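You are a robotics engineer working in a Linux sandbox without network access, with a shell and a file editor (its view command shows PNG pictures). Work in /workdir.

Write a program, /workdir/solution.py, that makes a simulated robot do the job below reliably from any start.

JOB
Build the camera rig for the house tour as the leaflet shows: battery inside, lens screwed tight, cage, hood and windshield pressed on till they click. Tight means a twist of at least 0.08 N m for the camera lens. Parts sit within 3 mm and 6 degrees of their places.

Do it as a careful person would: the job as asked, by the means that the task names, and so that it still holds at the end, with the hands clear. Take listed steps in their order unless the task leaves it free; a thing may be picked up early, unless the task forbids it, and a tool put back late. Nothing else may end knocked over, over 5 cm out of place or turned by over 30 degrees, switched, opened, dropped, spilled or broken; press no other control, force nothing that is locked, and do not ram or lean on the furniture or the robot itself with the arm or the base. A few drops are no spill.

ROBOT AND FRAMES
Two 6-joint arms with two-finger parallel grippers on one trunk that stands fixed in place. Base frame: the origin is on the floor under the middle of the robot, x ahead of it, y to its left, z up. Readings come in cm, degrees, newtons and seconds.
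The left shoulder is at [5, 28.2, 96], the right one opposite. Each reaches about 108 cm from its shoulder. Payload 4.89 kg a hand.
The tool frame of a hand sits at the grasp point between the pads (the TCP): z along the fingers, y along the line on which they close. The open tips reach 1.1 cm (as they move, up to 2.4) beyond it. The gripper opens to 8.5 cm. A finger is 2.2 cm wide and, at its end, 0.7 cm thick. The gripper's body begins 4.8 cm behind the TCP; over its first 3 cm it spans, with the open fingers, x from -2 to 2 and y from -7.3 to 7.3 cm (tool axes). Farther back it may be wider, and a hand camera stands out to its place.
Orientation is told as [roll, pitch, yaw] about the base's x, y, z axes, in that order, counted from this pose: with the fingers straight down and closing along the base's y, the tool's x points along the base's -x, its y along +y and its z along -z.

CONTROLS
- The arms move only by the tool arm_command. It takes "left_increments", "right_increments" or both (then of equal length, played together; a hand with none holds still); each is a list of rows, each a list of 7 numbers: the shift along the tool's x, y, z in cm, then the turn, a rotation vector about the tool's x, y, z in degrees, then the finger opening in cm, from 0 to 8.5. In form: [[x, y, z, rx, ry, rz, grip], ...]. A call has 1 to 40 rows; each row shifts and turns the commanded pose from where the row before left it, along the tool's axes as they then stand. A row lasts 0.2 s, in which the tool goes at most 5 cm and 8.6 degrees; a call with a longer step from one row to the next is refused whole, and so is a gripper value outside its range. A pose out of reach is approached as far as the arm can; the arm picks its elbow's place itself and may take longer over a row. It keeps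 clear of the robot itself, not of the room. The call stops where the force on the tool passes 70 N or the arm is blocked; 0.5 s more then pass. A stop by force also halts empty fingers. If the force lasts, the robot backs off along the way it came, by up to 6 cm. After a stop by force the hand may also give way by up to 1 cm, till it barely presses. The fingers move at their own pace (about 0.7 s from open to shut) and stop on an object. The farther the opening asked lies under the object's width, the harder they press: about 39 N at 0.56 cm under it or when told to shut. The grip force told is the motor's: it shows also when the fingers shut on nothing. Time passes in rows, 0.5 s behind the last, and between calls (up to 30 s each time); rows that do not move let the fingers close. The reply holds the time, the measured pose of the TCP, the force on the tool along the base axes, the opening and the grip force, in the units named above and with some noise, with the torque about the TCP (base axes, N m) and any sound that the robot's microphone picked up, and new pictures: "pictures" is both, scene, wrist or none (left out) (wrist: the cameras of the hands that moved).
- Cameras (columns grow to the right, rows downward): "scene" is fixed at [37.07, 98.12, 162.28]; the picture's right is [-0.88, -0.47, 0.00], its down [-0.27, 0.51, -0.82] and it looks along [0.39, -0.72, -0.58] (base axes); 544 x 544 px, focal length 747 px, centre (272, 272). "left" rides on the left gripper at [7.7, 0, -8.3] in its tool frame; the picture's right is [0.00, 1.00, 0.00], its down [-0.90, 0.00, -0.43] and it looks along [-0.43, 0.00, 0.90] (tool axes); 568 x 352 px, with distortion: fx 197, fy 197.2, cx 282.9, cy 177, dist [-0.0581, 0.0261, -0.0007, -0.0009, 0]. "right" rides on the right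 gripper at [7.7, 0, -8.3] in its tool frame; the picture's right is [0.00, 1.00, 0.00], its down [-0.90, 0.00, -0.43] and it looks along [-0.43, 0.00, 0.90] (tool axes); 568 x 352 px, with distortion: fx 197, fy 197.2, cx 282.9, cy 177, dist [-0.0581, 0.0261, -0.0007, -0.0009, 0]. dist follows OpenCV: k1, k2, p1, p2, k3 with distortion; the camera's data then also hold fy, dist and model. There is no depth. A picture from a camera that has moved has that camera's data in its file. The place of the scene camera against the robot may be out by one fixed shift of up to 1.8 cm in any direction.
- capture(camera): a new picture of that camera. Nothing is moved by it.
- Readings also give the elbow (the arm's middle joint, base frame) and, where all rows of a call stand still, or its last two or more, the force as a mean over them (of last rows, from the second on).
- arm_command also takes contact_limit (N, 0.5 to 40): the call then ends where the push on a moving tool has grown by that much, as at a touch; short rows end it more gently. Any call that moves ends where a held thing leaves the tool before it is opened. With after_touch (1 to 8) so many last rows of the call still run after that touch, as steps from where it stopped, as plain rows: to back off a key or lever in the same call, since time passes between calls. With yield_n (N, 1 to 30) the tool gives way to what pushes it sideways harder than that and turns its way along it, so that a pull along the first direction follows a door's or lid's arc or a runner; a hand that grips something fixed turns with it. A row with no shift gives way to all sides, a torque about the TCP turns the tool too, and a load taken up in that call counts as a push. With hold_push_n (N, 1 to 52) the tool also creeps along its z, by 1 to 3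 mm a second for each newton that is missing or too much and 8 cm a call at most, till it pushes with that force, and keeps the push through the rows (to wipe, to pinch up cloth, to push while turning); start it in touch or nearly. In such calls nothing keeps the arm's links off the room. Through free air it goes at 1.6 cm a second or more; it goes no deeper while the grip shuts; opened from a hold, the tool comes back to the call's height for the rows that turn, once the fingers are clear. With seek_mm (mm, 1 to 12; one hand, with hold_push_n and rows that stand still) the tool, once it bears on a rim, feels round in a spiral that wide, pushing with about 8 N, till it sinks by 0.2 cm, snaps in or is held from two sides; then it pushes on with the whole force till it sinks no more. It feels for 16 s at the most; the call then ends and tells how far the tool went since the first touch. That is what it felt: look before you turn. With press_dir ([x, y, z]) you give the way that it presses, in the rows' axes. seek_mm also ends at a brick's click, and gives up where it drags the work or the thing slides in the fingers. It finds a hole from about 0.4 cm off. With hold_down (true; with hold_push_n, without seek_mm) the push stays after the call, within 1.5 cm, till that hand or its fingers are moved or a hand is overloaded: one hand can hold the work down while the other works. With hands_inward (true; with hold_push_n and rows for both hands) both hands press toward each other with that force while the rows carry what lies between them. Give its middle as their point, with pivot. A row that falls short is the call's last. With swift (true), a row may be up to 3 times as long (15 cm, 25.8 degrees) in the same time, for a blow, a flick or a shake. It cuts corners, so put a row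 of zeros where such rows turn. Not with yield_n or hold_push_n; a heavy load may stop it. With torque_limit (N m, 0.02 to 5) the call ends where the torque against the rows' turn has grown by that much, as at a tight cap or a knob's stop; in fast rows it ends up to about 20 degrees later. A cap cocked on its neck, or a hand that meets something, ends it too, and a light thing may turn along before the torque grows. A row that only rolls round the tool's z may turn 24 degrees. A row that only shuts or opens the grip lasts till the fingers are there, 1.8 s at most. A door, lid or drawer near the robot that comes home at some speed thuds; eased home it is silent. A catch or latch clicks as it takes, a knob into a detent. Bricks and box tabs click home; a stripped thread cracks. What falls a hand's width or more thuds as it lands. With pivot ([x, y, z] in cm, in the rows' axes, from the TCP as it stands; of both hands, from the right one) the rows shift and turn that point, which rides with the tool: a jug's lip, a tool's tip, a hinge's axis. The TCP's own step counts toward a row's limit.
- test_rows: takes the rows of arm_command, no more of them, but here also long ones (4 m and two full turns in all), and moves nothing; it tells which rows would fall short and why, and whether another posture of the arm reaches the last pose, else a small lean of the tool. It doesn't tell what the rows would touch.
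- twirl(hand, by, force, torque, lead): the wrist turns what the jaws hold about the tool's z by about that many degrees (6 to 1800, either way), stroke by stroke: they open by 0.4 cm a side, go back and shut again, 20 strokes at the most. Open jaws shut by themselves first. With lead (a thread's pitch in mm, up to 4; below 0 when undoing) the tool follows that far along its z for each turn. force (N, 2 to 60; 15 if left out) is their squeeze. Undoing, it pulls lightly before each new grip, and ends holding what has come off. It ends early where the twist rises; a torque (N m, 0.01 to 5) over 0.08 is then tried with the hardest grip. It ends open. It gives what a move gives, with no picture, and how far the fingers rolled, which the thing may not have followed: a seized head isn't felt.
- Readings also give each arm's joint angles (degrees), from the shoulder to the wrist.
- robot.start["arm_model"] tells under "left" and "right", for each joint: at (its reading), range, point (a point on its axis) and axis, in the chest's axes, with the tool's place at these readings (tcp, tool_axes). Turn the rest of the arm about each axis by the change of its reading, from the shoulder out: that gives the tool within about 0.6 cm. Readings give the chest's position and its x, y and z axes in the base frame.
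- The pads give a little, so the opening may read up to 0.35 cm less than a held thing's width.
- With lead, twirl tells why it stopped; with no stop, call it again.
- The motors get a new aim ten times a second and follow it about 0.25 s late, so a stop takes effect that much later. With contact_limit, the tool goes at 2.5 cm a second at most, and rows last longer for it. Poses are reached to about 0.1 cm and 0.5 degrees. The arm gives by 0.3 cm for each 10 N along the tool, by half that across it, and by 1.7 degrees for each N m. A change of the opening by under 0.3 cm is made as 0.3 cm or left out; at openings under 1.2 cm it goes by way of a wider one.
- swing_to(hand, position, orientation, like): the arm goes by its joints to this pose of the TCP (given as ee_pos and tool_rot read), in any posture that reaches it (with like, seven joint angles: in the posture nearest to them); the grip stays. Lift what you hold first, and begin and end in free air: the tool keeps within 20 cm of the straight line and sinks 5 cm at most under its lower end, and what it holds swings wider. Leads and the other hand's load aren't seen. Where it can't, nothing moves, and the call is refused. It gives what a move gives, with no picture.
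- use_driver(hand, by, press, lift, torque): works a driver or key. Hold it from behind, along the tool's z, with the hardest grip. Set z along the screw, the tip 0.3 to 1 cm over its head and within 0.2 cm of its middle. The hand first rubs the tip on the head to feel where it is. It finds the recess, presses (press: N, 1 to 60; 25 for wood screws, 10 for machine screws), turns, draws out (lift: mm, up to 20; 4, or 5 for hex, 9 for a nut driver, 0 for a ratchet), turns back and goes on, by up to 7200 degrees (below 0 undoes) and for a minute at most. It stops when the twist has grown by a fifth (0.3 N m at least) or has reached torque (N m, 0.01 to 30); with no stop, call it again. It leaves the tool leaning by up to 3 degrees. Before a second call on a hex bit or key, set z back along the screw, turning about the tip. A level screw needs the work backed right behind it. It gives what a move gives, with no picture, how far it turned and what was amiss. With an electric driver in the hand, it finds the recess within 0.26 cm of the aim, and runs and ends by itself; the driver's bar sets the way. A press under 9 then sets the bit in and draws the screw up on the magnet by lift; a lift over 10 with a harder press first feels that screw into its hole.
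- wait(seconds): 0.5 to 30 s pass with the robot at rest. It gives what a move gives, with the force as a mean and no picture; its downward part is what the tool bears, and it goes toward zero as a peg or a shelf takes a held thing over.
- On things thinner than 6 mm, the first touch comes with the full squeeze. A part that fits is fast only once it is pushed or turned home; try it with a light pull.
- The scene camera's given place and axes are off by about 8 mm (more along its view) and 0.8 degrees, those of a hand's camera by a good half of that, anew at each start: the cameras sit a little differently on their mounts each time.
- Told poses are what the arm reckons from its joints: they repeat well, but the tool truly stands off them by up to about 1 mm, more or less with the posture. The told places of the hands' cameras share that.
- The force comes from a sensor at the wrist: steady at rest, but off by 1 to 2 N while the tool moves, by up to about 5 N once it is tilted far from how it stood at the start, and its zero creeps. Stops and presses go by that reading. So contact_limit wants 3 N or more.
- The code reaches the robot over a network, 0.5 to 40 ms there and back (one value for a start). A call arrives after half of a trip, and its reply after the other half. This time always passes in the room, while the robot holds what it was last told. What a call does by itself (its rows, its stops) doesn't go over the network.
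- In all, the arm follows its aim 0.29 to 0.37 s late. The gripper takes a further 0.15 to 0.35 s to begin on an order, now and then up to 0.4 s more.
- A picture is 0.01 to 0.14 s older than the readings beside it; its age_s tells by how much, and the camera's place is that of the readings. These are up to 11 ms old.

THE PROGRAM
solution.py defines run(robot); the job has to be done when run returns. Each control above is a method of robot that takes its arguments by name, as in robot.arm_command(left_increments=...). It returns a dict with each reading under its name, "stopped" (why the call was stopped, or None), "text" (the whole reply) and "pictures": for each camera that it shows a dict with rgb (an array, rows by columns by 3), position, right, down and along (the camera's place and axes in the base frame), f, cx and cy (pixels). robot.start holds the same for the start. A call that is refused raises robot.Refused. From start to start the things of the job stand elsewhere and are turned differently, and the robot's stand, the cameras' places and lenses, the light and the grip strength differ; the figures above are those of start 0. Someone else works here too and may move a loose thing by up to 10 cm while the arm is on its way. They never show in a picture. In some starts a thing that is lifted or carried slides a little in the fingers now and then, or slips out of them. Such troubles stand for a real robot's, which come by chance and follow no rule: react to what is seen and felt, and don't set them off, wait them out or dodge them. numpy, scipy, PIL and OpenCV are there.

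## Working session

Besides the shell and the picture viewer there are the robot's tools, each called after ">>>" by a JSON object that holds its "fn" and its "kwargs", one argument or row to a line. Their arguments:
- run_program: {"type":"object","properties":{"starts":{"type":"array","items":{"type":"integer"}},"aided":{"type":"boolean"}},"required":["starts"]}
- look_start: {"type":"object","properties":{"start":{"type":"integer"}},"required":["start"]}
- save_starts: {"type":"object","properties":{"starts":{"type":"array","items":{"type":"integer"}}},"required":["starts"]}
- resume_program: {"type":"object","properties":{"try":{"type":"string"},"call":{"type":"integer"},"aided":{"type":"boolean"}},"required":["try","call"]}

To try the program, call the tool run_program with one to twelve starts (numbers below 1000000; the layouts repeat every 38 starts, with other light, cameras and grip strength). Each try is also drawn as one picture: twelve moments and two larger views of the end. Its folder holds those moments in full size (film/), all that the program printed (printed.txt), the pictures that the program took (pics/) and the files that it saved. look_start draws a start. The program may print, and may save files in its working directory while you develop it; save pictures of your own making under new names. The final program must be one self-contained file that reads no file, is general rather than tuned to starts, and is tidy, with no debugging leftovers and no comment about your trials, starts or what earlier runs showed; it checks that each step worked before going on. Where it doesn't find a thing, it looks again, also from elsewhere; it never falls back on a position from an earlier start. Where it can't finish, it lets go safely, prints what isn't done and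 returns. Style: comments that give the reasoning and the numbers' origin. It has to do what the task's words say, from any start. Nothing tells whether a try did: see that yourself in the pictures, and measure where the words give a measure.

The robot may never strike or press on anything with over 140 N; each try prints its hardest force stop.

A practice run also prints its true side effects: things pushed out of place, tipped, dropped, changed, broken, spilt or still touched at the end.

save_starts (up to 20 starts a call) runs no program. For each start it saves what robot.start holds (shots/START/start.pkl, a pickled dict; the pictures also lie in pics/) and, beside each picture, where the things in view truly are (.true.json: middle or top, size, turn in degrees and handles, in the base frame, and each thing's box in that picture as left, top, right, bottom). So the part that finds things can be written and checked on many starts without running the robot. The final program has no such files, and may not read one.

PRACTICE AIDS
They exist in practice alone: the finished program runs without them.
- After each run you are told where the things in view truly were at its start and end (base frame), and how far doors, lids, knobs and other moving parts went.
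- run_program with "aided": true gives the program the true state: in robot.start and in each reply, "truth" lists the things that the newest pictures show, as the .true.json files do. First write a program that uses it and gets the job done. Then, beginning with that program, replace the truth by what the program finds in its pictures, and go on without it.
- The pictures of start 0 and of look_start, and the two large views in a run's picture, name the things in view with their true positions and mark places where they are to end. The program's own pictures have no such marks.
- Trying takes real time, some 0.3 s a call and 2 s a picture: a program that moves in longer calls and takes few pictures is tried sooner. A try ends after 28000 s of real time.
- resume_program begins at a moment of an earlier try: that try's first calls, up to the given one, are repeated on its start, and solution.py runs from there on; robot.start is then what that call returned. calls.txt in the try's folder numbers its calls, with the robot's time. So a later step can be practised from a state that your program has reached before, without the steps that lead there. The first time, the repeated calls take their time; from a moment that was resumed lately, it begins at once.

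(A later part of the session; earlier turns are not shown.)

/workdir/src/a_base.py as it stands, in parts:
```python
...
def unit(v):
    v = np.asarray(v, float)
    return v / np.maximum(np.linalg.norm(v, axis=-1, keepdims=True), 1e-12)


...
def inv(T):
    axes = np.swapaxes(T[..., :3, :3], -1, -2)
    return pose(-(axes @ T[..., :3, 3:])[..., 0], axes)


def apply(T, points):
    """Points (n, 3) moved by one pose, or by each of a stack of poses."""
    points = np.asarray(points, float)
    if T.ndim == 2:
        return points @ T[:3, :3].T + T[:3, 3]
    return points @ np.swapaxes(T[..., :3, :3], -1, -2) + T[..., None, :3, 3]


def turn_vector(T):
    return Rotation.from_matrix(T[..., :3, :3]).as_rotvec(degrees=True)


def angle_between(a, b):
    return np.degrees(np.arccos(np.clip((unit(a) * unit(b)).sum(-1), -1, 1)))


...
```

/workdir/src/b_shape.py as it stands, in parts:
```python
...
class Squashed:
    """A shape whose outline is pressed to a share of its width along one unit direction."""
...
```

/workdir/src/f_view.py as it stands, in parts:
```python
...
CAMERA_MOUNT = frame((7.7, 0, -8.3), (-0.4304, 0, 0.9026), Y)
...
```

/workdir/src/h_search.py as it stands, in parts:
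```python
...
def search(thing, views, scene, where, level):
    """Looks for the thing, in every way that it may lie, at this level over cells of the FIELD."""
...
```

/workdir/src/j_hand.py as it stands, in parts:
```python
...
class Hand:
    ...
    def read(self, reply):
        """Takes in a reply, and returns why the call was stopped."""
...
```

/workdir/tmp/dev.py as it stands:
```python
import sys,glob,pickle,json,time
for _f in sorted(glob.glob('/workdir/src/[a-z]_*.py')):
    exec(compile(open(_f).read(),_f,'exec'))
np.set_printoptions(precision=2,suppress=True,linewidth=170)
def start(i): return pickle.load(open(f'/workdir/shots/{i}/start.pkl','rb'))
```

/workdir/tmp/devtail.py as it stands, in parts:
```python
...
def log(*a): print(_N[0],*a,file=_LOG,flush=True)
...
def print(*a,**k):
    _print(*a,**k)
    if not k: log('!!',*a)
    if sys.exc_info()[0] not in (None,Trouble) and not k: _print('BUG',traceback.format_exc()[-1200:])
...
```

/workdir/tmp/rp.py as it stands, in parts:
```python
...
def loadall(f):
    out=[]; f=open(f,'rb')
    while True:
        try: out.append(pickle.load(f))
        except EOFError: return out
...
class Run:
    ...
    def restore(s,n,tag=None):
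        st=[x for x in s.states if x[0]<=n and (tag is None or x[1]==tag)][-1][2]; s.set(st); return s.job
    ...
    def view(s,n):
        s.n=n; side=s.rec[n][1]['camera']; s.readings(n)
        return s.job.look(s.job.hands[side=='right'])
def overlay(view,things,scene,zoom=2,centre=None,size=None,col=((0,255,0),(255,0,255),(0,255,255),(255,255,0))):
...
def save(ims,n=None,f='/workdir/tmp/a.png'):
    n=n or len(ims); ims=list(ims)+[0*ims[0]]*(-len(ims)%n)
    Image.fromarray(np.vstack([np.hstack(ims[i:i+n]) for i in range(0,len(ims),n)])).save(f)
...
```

View /workdir/tmp/a.png

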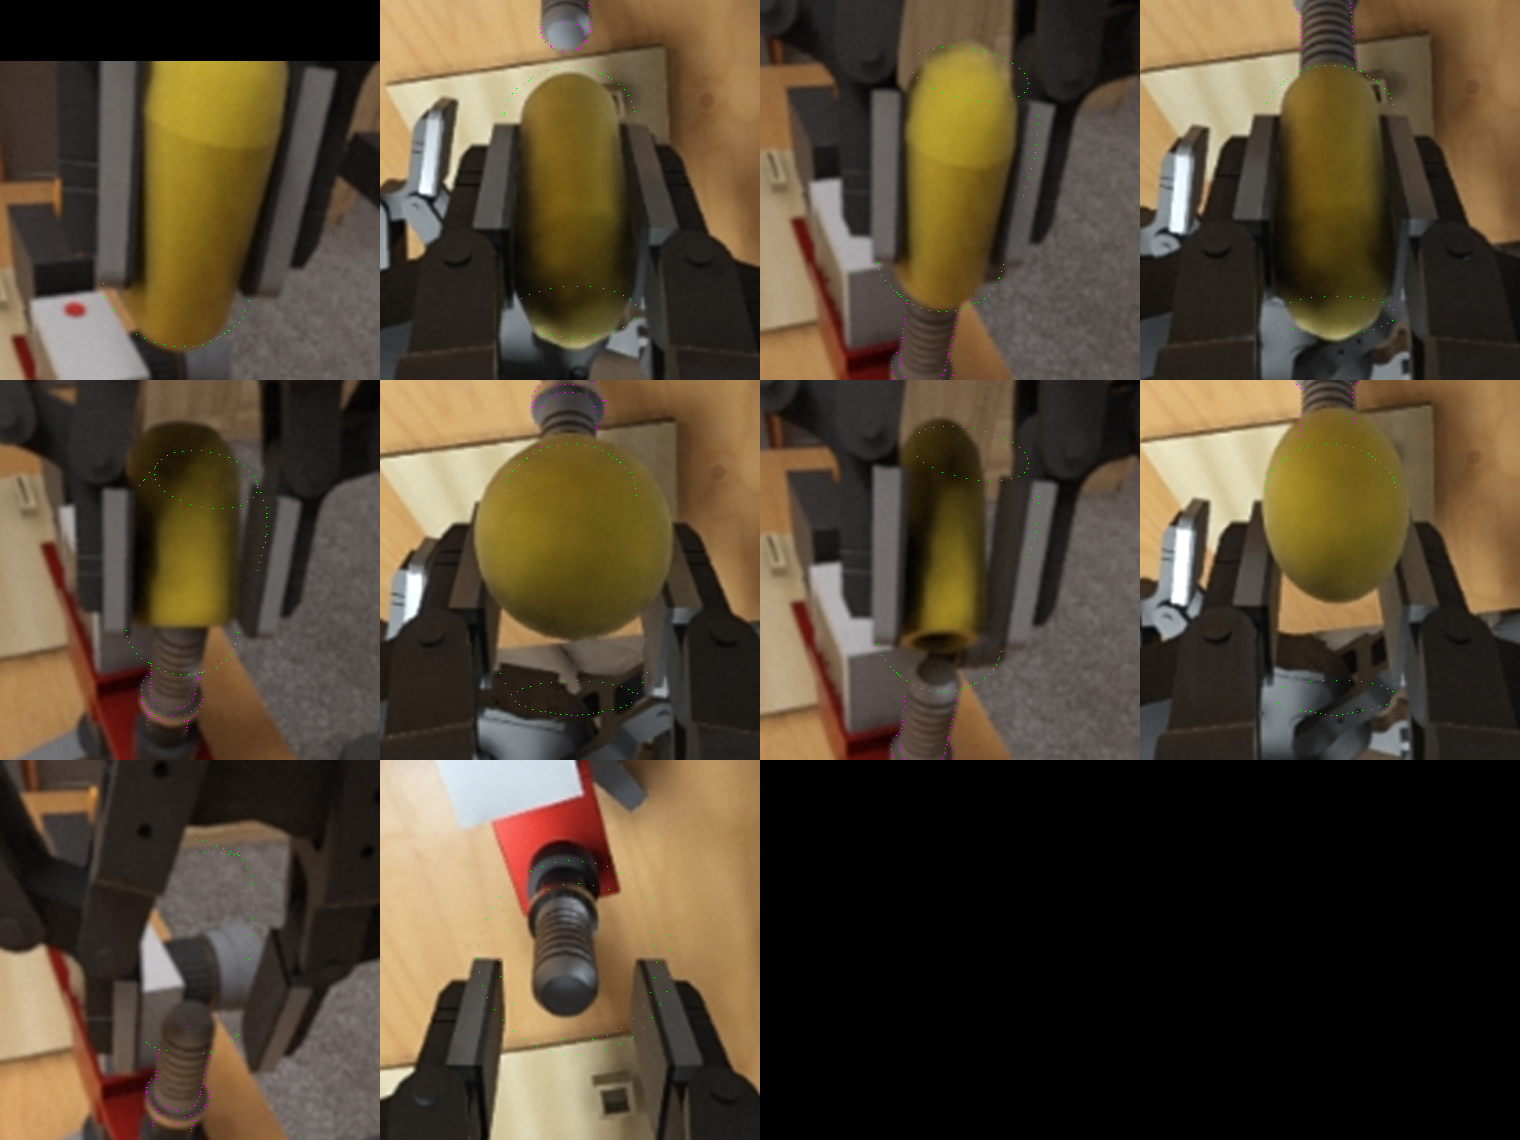

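```bash
cd /workdir && cat > tmp/t93.py <<'E'
exec(open('/workdir/tmp/rp.py').read())
import re
for d in sorted(glob.glob('/workdir/runs/0[456]*')):
    if int(d.split('/')[-1][:3])<int(sys.argv[1]): continue
    try: st=loadall(d+'/states.pkl'); L=open(d+'/log.txt').read().split('\n')
    except Exception as e: continue
    k=[i for i,l in enumerate(L) if re.search('plan windshield .* held final',l)]
    if not k: continue
    s=L[k[0]].split()[3]; o='left' if s=='right' else 'right'
    lean=[l for l in L[:k[0]] if 'plan windshield' in l and 'lean' in l]
    loads=[l for l in L[k[0]:] if ' load ' in l and 'rel' in l]
    if len(loads)<2: continue
    n=int(loads[1].split()[0]); x=[x for x in st if x[0]<=n][-1][2]
    Tw,Th=x[s][5],x[o][5]; W=x['windshield'][0]
    line=unit(W[:3,3]-(Th@CAMERA_MOUNT)[:3,3]); loc=Tw[:3,:3].T@line
    n1=int(loads[0].split()[0]); g0=[y for y in st if y[0]<=n1][-1][2][s][3]; g1=[y for y in st if y[0]>n][0][2][s][3]
    D=g0@inv(g1)  # part new in part old
    Dt=inv(g0)@D@g0
    mouth=inv(g1)[:3,3]-inv(g0)[:3,3]
    seats=[('S' if ' SEATED' in l else 'U')+'%.1f'%float(re.findall(r'\[(.*?)\]',l)[-1].split()[2]) for l in L[k[0]:] if 'SEATED windshield [' in l]
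    at=[re.findall(r'\[(.*?)\]',l)[0].split()[2] for l in L[k[0]:] if '  at ' in l][:1]
    print(d.split('/')[-1].ljust(13),s[0],'lean %2.0f'%angle_between(g0[:3,2],-Z),'tcp z %.1f'%g0[2,3],'view y %.2f'%abs(loc[1]),'tilt y %5.1f'%turn_vector(Dt)[1],'mouth',np.round(mouth,2),at,seats[:5],[l.split('since')[1][:40] for l in L[k[0]:] if 'since' in l][:2])
E
python tmp/t93.py 45 | cut -c1-250; grep -n "class Squashed" -A22 src/*.py | cut -d- -f3- 
```

```text
049_start81   r lean 75 tcp z 3.1 view y 0.84 tilt y   7.4 mouth [ 0.13  0.04 -0.12] ['3.7'] ['S1.4', 'S0.1'] []
049_start82   l lean  0 tcp z 3.3 view y 0.90 tilt y  -1.1 mouth [ 0.21  0.06 -0.09] ['3.7'] ['S0.3', 'S0.1'] []
049_start84   r lean 15 tcp z 3.4 view y 0.06 tilt y  -3.9 mouth [ 0.03 -0.09  0.05] ['3.67'] ['S-0.0', 'S0.0'] []
049_start85   r lean  0 tcp z 3.3 view y 0.09 tilt y  -1.6 mouth [-0.1  -0.07 -0.13] ['3.76'] ['S0.6', 'S0.0'] []
049_start86   r lean 75 tcp z 3.2 view y 0.79 tilt y   1.6 mouth [ 0.02 -0.04 -0.02] ['3.63'] ['S0.1', 'S0.0'] []
049_start88   r lean 15 tcp z 3.4 view y 0.16 tilt y   2.1 mouth [-0.1   0.02  0.03] ['3.82'] ['S0.5', 'S-0.0'] []
050_start93   r lean 15 tcp z 3.4 view y 0.23 tilt y   3.5 mouth [-0.16 -0.02 -0.02] ['3.6'] ['S1.4', 'S0.0'] []
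050_start94   r lean 15 tcp z 3.3 view y 0.49 tilt y   0.2 mouth [-0.07  0.07 -0.15] ['3.79'] ['U4.2', 'U0.3', 'S0.1', 'S0.1'] [' the windshield has slipped out of the r']
051_start124  r lean  0 tcp z 3.3 view y 0.30 tilt y  -6.6 mouth [-0.04  0.04  0.57] ['3.65'] ['U3.6', 'U3.1', 'S0.1', 'S0.1'] [' the windshield has slipped out of the r']
051_start89   l lean 75 tcp z 3.1 view y 0.74 tilt y   1.7 mouth [ 0.15 -0.1  -0.25] ['3.67'] ['S2.5', 'S0.1'] []
051_start90   r lean  0 tcp z 3.2 view y 0.56 tilt y  -1.6 mouth [-0.03 -0.06 -0.29] ['3.79'] ['S0.2', 'S0.1'] []
051_start91   r lean 15 tcp z 3.3 view y 0.21 tilt y  -5.0 mouth [-0.26  0.12 -0.26] ['3.65'] ['S1.2', 'S0.1'] []
051_start95   l lean 75 tcp z 3.2 view y 0.90 tilt y   1.5 mouth [ 0.13  0.08 -0.14] ['3.62'] ['S0.1', 'S0.1'] []
051_start96   r lean 15 tcp z 3.3 view y 0.60 tilt y  -3.9 mouth [-0.08 -0.07 -0.07] ['3.63'] ['S0.1', 'S0.1'] []
052_start101  l lean  0 tcp z 3.4 view y 0.94 tilt y  -0.6 mouth [-0.1   0.04  0.01] ['3.59'] ['S0.1', 'S0.1'] []
052_start103  r lean 15 tcp z 3.3 view y 0.36 tilt y   1.2 mouth [ 0.4  -0.06  1.97] ['3.66'] ['S0.1', 'S0.0'] []
052_start104  r lean 90 tcp z 2.6 view y 0.83 tilt y   1.0 mouth [ 0.4  -0.01 -0.18] ['3.6'] ['S2.6', 'U2.8', 'S2.8'] [' the windshield does not sit as it shoul']
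052_start97   r lean 15 tcp z 3.5 view y 0.37 tilt y  -1.1 mouth [ 0.   -0.1  -0.16] ['3.7'] ['S2.4', 'S0.1'] []
052_start99   r lean  0 tcp z 3.3 view y 0.03 tilt y   1.0 mouth [ 0.26 -0.12  0.21] ['3.73'] ['S1.8', 'S0.0'] []
053_start105  l lean  0 tcp z 3.2 view y 0.26 tilt y  -1.4 mouth [-0.05 -0.06 -0.24] ['3.72'] ['U3.1', 'U3.4', 'S0.5', 'S0.1'] [' the windshield has slipped out of the l']
053_start106  r lean 30 tcp z 3.4 view y 0.03 tilt y  -2.3 mouth [ 0.02 -0.08 -0.04] ['3.59'] ['S0.1', 'S-0.0'] []
053_start107  r lean  0 tcp z 3.3 view y 0.77 tilt y  -0.9 mouth [-0.1   0.05 -0.01] ['3.65'] ['S1.8', 'S0.1'] []
053_start108  r lean  0 tcp z 3.2 view y 0.07 tilt y  -0.1 mouth [-0.08 -0.05 -0.1 ] ['3.63'] ['S0.1', 'S0.1'] []
053_start109  r lean  0 tcp z 3.3 view y 0.12 tilt y  -2.3 mouth [ 0.05  0.04 -0.24] ['3.72'] ['S0.8', 'S0.1'] []
053_start138  r lean 60 tcp z 3.4 view y 0.43 tilt y   1.4 mouth [0.38 0.01 0.13] ['3.62'] ['U3.4', 'S1.7', 'S0.0'] [' the windshield has slipped out of the r']
054_start111  r lean 60 tcp z 3.4 view y 0.58 tilt y   0.0 mouth [0.76 0.13 0.42] ['3.59'] ['S0.1', 'S0.1'] []
054_start113  r lean  0 tcp z 3.3 view y 0.96 tilt y  -0.2 mouth [ 0.09  0.02 -0.16] ['3.68'] ['S1.5', 'S0.1'] []
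054_start114  r lean  0 tcp z 3.2 view y 0.91 tilt y   0.2 mouth [ 0.   -0.   -0.11] ['3.68'] ['S1.3', 'S0.1'] []
054_start115  r lean  0 tcp z 3.3 view y 0.14 tilt y  -1.3 mouth [ 0.01  0.14 -0.14] ['3.65'] ['S1.8', 'S0.1'] []
054_start116  r lean  0 tcp z 3.3 view y 0.77 tilt y   0.9 mouth [ 0.12 -0.06  0.06] ['3.62'] ['S2.1', 'S0.1'] []
054_start135  r lean 75 tcp z 3.1 view y 0.61 tilt y   3.9 mouth [-0.04  0.02 -0.16] ['3.59'] ['U0.0', 'S0.1', 'S0.0'] [' the windshield has slipped out of the r']
058_start139  l lean  0 tcp z 3.3 view y 0.09 tilt y -18.1 mouth [-0.35 -0.04 -0.07] ['3.64'] ['U3.7', 'U3.1', 'S2.0', 'S0.1'] [' the windshield has slipped out of the l']
058_start140  r lean 15 tcp z 3.3 view y 0.21 tilt y  -0.3 mouth [-0.05  0.02 -0.03] ['3.59'] ['S2.8', 'U2.8', 'S2.8'] [' the windshield does not sit as it shoul']
058_start142  r lean 60 tcp z 3.4 view y 0.83 tilt y   0.3 mouth [-0.01  0.03  0.08] ['3.68'] ['S1.1', 'S0.1'] []
058_start143  l lean  0 tcp z 3.4 view y 0.05 tilt y  -0.9 mouth [ 0.16  0.09 -0.14] ['3.69'] ['S0.1', 'S0.1'] []
059_start141  r lean 75 tcp z 3.2 view y 0.83 tilt y   0.2 mouth [ 0.16  0.03 -0.02] ['3.6'] ['S0.1', 'S0.1'] []
060_start144  r lean 30 tcp z 3.4 view y 0.85 tilt y  -0.4 mouth [ 0.08  0.05 -0.21] ['3.69'] ['S0.1', 'S0.1'] []
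060_start145  r lean  0 tcp z 3.1 view y 0.89 tilt y   1.7 mouth [ 0.08 -0.09  0.03] ['3.59'] ['S1.3', 'S0.1'] []
060_start146  r lean  0 tcp z 3.2 view y 0.07 tilt y  -3.6 mouth [-0.24  0.03 -0.07] ['3.61'] ['S0.9', 'S-0.1'] []
060_start147  r lean  0 tcp z 3.3 view y 0.20 tilt y  -0.7 mouth [-0.11 -0.06 -0.01] ['3.59'] ['S0.0', 'S0.1'] []
060_start148  r lean 60 tcp z 3.5 view y 0.51 tilt y   2.7 mouth [ 0.1   0.04 -0.29] ['3.67'] ['S2.5', 'S0.1'] []
060_start9    r lean 15 tcp z 3.5 view y 0.17 tilt y   6.0 mouth [-0.06  0.03 -0.09] ['3.68'] ['S2.7', 'U2.7', 'S2.7'] [' the windshield does not sit as it shoul']
061_start144  r lean 30 tcp z 3.4 view y 0.63 tilt y   1.2 mouth [ 0.06  0.09 -0.26] ['3.71'] ['S0.1', 'S0.1'] []
062_start149  r lean 60 tcp z 3.4 view y 0.88 tilt y   3.7 mouth [ 0.15  0.08 -0.1 ] ['3.63'] ['S0.1', 'S0.1'] []
062_start150  l lean 60 tcp z 3.3 view y 0.85 tilt y   1.4 mouth [-0.19  0.14 -0.04] ['3.79'] ['S0.1', 'S0.1'] []
062_start151  r lean  0 tcp z 3.3 view y 0.05 tilt y  -1.1 mouth [-0.01  0.04 -0.05] ['3.76'] ['S2.0', 'S-0.0'] []
062_start152  r lean  0 tcp z 3.3 view y 0.22 tilt y  -1.6 mouth [ 0.03 -0.14 -0.21] ['3.76'] ['S2.6', 'S0.1'] []
062_start153  r lean  0 tcp z 3.3 view y 0.13 tilt y  -2.6 mouth [-0.27  0.06 -0.01] ['3.64'] ['S0.3', 'S-0.0'] []
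062_start154  r lean  0 tcp z 3.2 view y 0.87 tilt y  -0.3 mouth [-0.   -0.05 -0.06] ['3.63'] ['S1.6', 'S0.1'] []
064_start153  r lean 90 tcp z 2.7 view y 0.82 tilt y   0.4 mouth [-0.22  0.02 -0.22] ['3.64'] ['U3.6', 'S2.2', 'S0.1'] [' the windshield has slipped out of the r']
065_start155  r lean 30 tcp z 3.4 view y 0.16 tilt y   5.9 mouth [ 0.07 -0.07 -0.39] ['3.66'] ['S2.9', 'U2.9', 'S3.0'] [' the windshield does not sit as it shoul']
065_start156  r lean 30 tcp z 3.4 view y 0.21 tilt y   2.0 mouth [-0.    0.04  0.04] ['3.65'] ['S0.1', 'S0.0'] []
065_start157  r lean 74 tcp z 3.0 view y 0.55 tilt y   2.6 mouth [ 0.38 -0.01 -0.01] ['3.7'] ['S0.1', 'S0.1'] []
065_start158  l lean  0 tcp z 3.2 view y 0.02 tilt y  -1.5 mouth [ 0.09 -0.03 -0.25] ['3.71'] ['S0.1', 'S0.0'] []
065_start160  r lean 15 tcp z 3.4 view y 0.33 tilt y   6.9 mouth [ 0.03 -0.08 -0.16] ['3.69'] ['S1.1', 'S0.0'] []
066_start159  l lean  0 tcp z 3.3 view y 0.03 tilt y  -0.7 mouth [ 0.05 -0.04  0.33] ['3.6'] ['S2.3', 'S0.0'] []
067_start159  l lean  0 tcp z 3.2 view y 0.95 tilt y  -0.8 mouth [ 0.06 -0.05 -0.19] ['3.63'] ['S0.1', 'S0.1'] []
068_start161  r lean 15 tcp z 3.3 view y 0.15 tilt y   7.2 mouth [-0.26 -0.01  0.01] ['3.63'] ['S2.9', 'S2.3', 'S0.1'] [' the windshield does not click.']
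068_start162  r lean  0 tcp z 3.2 view y 0.87 tilt y  -0.7 mouth [-0.2  -0.06 -0.18] ['3.64'] ['S0.3', 'S0.1'] []
068_start163  r lean 75 tcp z 3.1 view y 0.84 tilt y   3.5 mouth [ 0.24 -0.05 -0.31] ['3.65'] ['S0.0', 'S0.1'] []
068_start164  r lean 15 tcp z 3.4 view y 0.18 tilt y   6.7 mouth [ 0.14  0.03 -0.02] ['3.55'] ['U3.0', 'U4.0', 'U2.7', 'U2.5', 'U3.4'] [' the windshield has slipped out of the r', ' the windshield is not found.']
068_start165  r lean 75 tcp z 3.2 view y 0.60 tilt y   0.3 mouth [0.05 0.13 0.04] ['3.67'] ['S1.5', 'S0.0'] []
068_start166  r lean  0 tcp z 3.2 view y 0.31 tilt y  -1.2 mouth [-0.   -0.19 -0.18] ['3.72'] ['S0.1', 'S0.1'] []
src/b_shape.py:184:class Squashed:
    """A shape whose outline is pressed to a share of its width along one unit direction."""

    def __init__(self, shape, direction, share):
        self.shape, self.press = shape, np.eye(3) + (share - 1) * np.outer(direction, direction)

    def __getattr__(self, name):
        return getattr(self.shape, name)

    def outline(self, eye, step=1):
        back = np.linalg.inv(self.press)
        points, across, paints, normals = self.shape.outline(eye @ back, step)
        return points @ self.press, unit(across @ back), paints, unit(normals @ back)
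```

```bash
cd /workdir && for d in 050_start94 051_start124 053_start105 053_start138 054_start135 058_start139 064_start153; do echo "== $d"; grep -m1 "plan windshield.*held final" -A30 runs/$d/log.txt | grep -v "SEATED [bchlfm]" | awk '{print} /since/{exit}' | cut -c1-190; done
```

```text
== 050_start94
316 plan windshield right held final 1025s
320  load [ 0.04  0.08  0.11  0.42 -0.66  0.54] 0.82 host [ 0.02 -0.   -0.03 -0.   -0.03  0.05] 0.78 rel [ 0.06  0.18  7.04  0.87 -0.66  0.  ]
323  load [-0.05 -0.01  0.05 -0.67  0.69  0.27] 0.76 host [ 0.02 -0.   -0.03 -0.   -0.02 -0.  ] 0.75 rel [ 0.02  0.02  4.33 -0.25  0.4  -0.  ]
325    > arm_command r {'contact_limit': 3} [-0.4, -0.9, -0.4] ['stopped in row 9 (right hand']
325   at [ 0.13  0.1   3.79  0.31 -0.2  -0.  ]
327   at [ 0.13  0.1   3.73  0.31 -0.2  -0.  ]
328    > arm_command r {} [0.5, -0.6, -0.8] ['heard: thud']
329   at [ 0.13  0.12  2.74  0.31 -0.2  -0.  ]
331  UNSEATED windshield [ 0.    0.   -0.   -0.01  0.   -0.  ] 0.26 g-2.8 [ 0.09  0.01  4.23  0.29 -0.85  0.  ] 0.29 g-2.8
334 !! Looking again, since the windshield has slipped out of the right hand.
== 051_start124
398 plan windshield right held final 905s
404  load [  0.3    0.08  -0.23   3.12 -23.74   0.15] 0.66 host [-0.03 -0.01 -0.04 -0.03 -0.01  0.03] 0.88 rel [  0.22   0.15   6.7    2.97 -23.85  -0.  ]
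405 plan windshield right held final 931s
412  load [-0.38 -0.05 -0.21 -1.22 17.34 -0.37] 0.67 host [-0.03 -0.03 -0.08  0.    0.01  0.11] 0.84 rel [-0.27 -0.1   6.75 -1.26 17.31 -0.  ]
415  load [ 0.13  0.03  0.17  0.97 -3.93  0.28] 0.62 host [ 0.   -0.03 -0.06 -0.    0.    0.09] 0.74 rel [ 0.16 -0.01  4.48  1.1  -3.97  0.  ]
417    > arm_command r {'contact_limit': 3} [1.1, -0.5, 0.0] ['stopped in row 10 (right hand']
417   at [ 0.12 -0.03  3.65  0.06  0.06 -0.  ]
419   at [ 0.01 -0.09  3.6   0.05  0.16  0.  ]
421   at [ 0.07 -0.14  2.61  0.15  0.16  0.  ]
423  UNSEATED windshield [ 0.02 -0.03  0.   -0.02 -0.04  0.  ] 0.34 g-1.5 [-0.15  0.03  3.62  0.36  0.21 -0.  ] 0.54 g-1.2
426 !! Looking again, since the windshield has slipped out of the right hand.
== 053_start105
347 plan windshield left held final 997s
352  load [ 0.1   0.    0.27  0.91 -1.07 -0.14] 0.79 host [ 0.06  0.03 -0.04  0.03 -0.01 -0.03] 0.85 rel [ 0.15  0.06  7.24  1.06 -1.03  0.  ]
355  load [-0.02 -0.01 -0.03  0.08  0.03 -0.14] 0.80 host [ 0.05  0.04 -0.04  0.02 -0.01 -0.04] 0.79 rel [ 0.02  0.06  4.27  0.37  0.1  -0.  ]
357    > arm_command l {'contact_limit': 3} [-0.1, -0.4, 1.2] ['stopped in row 9 (left hand']
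357   at [ 0.05  0.07  3.72  0.37  0.1  -0.  ]
359    > arm_command l {'contact_limit': 3} [-0.2, -0.2, 0.2] ['heard: thud', 'stopped in row 2 (left hand']
359   at [ 0.05  0.08  3.68  0.37  0.1  -0.  ]
361   at [ 0.04  0.08  2.78  0.37  0.1  -0.  ]
363  UNSEATED windshield [ 0.01 -0.   -0.   -0.01 -0.02  0.  ] 0.16 g-2.7 [-0.09  0.19  3.07  2.22  0.88 -0.  ] 0.45 g-2.7
366 !! Looking again, since the windshield has slipped out of the left hand.
== 053_start138
613 plan windshield right held final 1408s
614    > arm_command r {} [-0.5, -0.5, -0.1] ['heard: thud, thud', 'stopped in row 28 (right hand): the held thing left the tool; the commanded pose is now the measured one']
615 !! Looking again, since the windshield has slipped out of the right hand.
== 054_start135
355 plan windshield right held final 835s
356    > arm_command r {} [0.4, 0.1, -0.2] ['heard: thud', 'stopped in row 10 (right hand): the held thing left the tool; the commanded pose is now the measured one']
357 !! Looking again, since the windshield has slipped out of the right hand.
== 058_start139
415 plan windshield left held final 901s
422  load [-0.03 -0.03 -0.19 -6.25 -9.73 -0.05] 0.67 host [-0.01 -0.01 -0.07 -0.01 -0.01 -0.08] 0.81 rel [-0.09  0.13  6.8  -5.92 -9.94  0.  ]
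425  load [ 0.34 -0.21  0.18 -4.08 -5.14  0.51] 0.66 host [ 0.    0.02 -0.03  0.   -0.   -0.08] 0.79 rel [ 0.34 -0.2   4.45 -3.83 -5.37  0.  ]
427    > arm_command l {'contact_limit': 3} [0.2, -0.4, 0.5] ['stopped in row 10 (left hand']
427   at [ 0.06 -0.01  3.64  0.24 -0.13  0.  ]
428    > arm_command l {} [0.0, -0.1, 0.3] ['heard: thud']
429   at [ 0.02  0.04  3.5   0.24 -0.13  0.  ]
431   at [ 0.03  0.04  2.59  0.24 -0.13  0.  ]
433  UNSEATED windshield [-0.04  0.04  0.   -0.02 -0.02 -0.  ] 0.28 g-2.6 [ 0.1   0.08  3.73  0.09 -2.13 -0.  ] 0.49 g-2.6
436 !! Looking again, since the windshield has slipped out of the left hand.
== 064_start153
127 plan windshield right held final 250s
128    > arm_command r {} [-1.2, -1.6, -0.4] ['heard: thud', 'stopped in row 14 (right hand): the held thing left the tool; the commanded pose is now the measured one']
129 !! Looking again, since the windshield has slipped out of the right hand.
```

```bash
cd /workdir && cat > tmp/t94.py <<'E'
exec(open('/workdir/tmp/rp.py').read())
ims=[]
for nm,ns in (('050_start94',(322,323,330,331)),('053_start105',(354,355,362,363)),('058_start139',(424,425,432,433)),('051_start124',(414,415,422,423))):
    R=Run(nm)
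    for n in ns:
        J=R.restore(n+3 if n in ns[:2] else n); P={p.name:p for p in J.parts}
        h=[h for h in J.hands if h.load][0]; G=h.grasp
        if n in ns[:2]: G=[x for x in R.states if x[0]>ns[1]][0][2][h.side][3]
        J=R.restore(n); v=R.view(n); W=P['windshield']; W.pose=h.T@inv(G); sh=W.shape
        W.shape=Squashed(sh,G[:3,1],min(h.width/3.32,1))
        ims.append(overlay(v,[W,P['microphone']],J.scene,2.5,apply(W.pose,1.5*Z),380)); W.shape=sh
save(ims,4)
E
python tmp/t94.py
```

```text
(no output)
```

View /workdir/tmp/a.png

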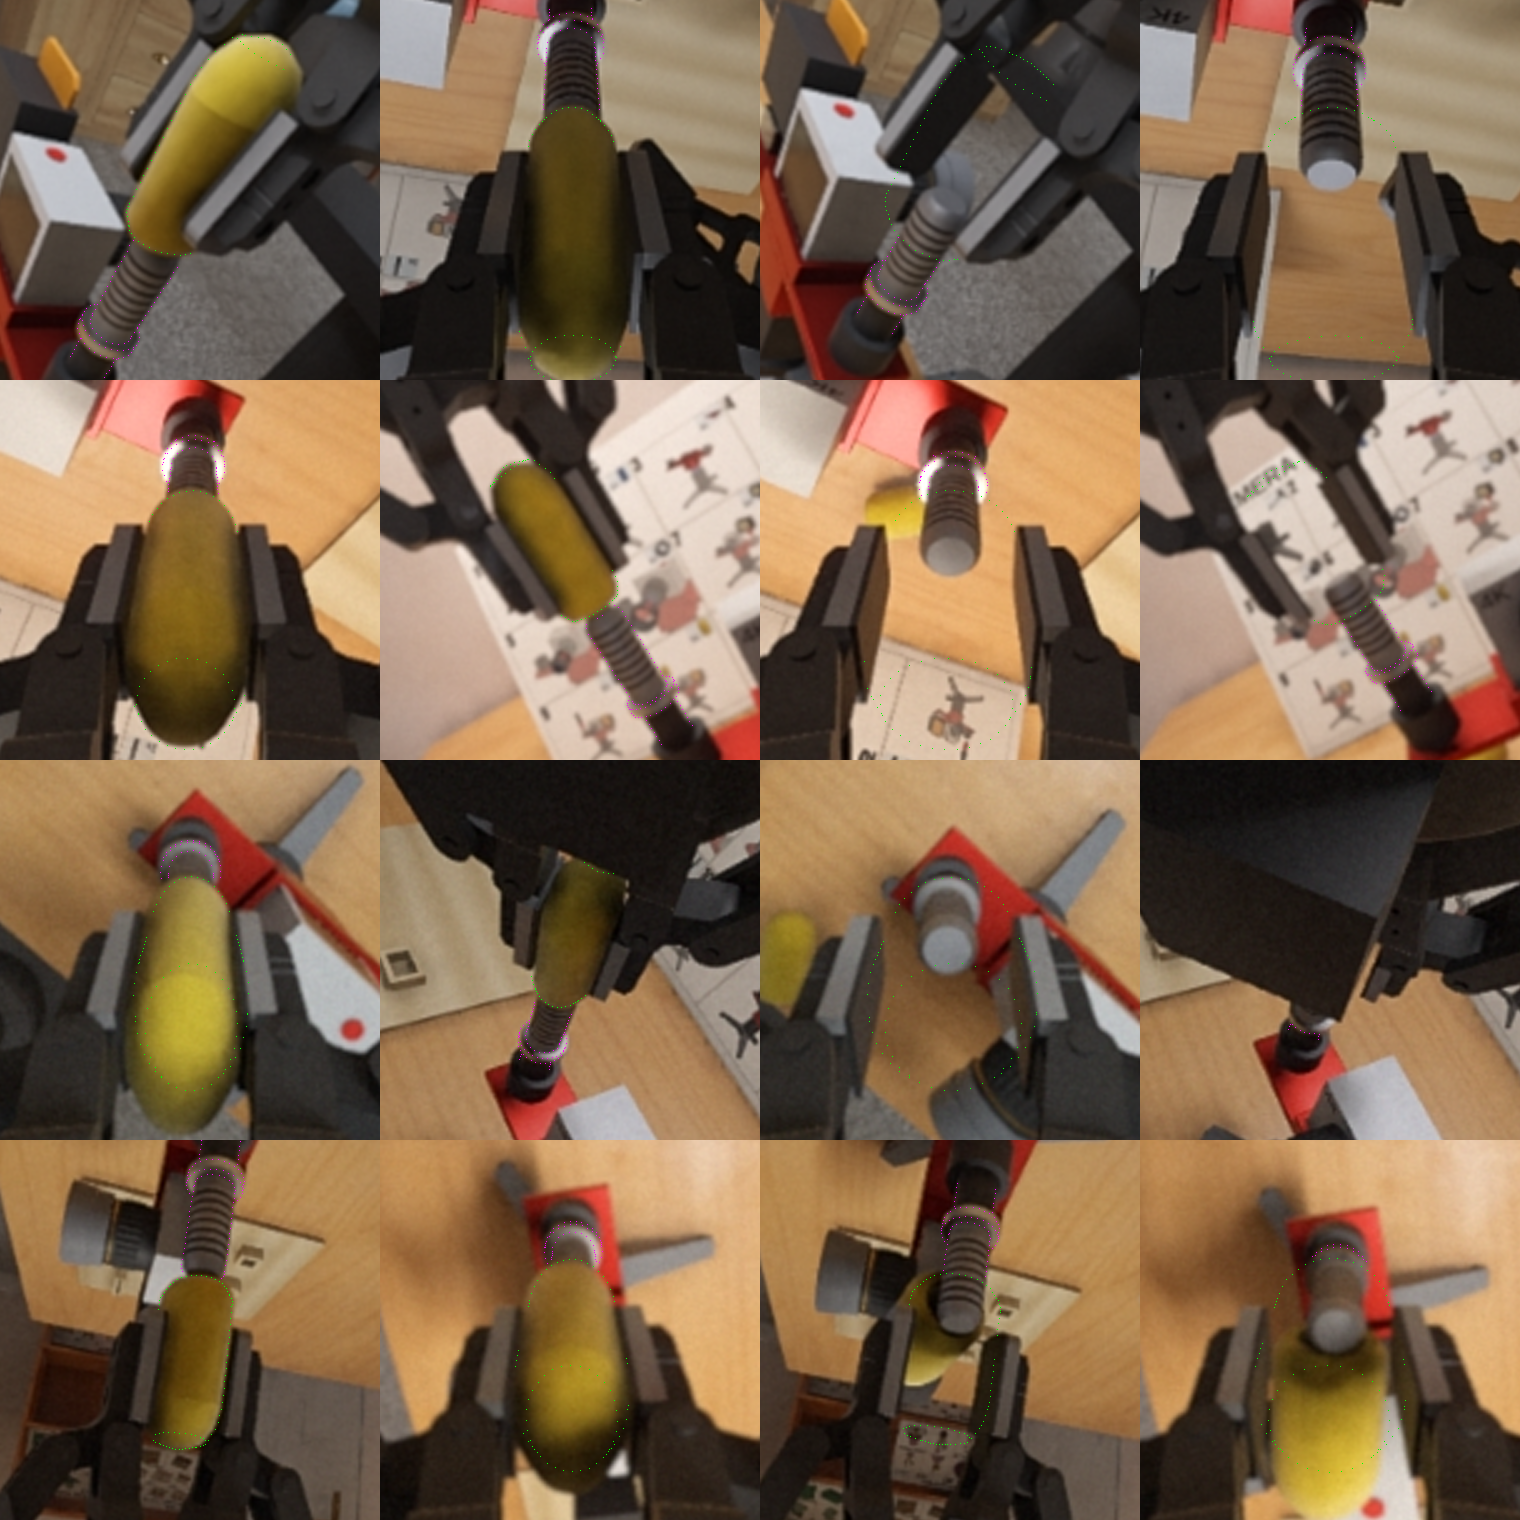

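```bash
cd /workdir && cat > tmp/t95.py <<'E'
exec(open('/workdir/tmp/rp.py').read())
import re
ims=[]
for nm in sys.argv[1:]:
    R=Run(nm); L=open(R.dir+'/log.txt').read().split('\n')
    k=[i for i,l in enumerate(L) if re.search('plan windshield .* held final',l)][0]
    m=int([l for l in L[k:] if ' load ' in l and 'rel' in l][1].split()[0])
    for n in (m-1,m):
        J=R.restore(m); P={p.name:p for p in J.parts}
        h=[h for h in J.hands if h.load][0]
        if R.rec[n][1]['camera']==h.side: continue
        G=[x for x in R.states if x[0]>m][0][2][h.side][3]
        v=R.view(n); W=P['windshield']; W.pose=h.T@inv(G); sh=W.shape
        W.shape=Squashed(sh,G[:3,1],min(h.width/3.32,1))
        ims.append(overlay(v,[W,P['microphone']],J.scene,2.5,apply(W.pose,1.5*Z),380)); W.shape=sh
save(ims,4)
E
python tmp/t95.py 054_start113 054_start114 067_start159 052_start101 053_start107 060_start145 068_start162 054_start116 068_start163 062_start149 060_start144 052_start104
```

```text
(no output)
```

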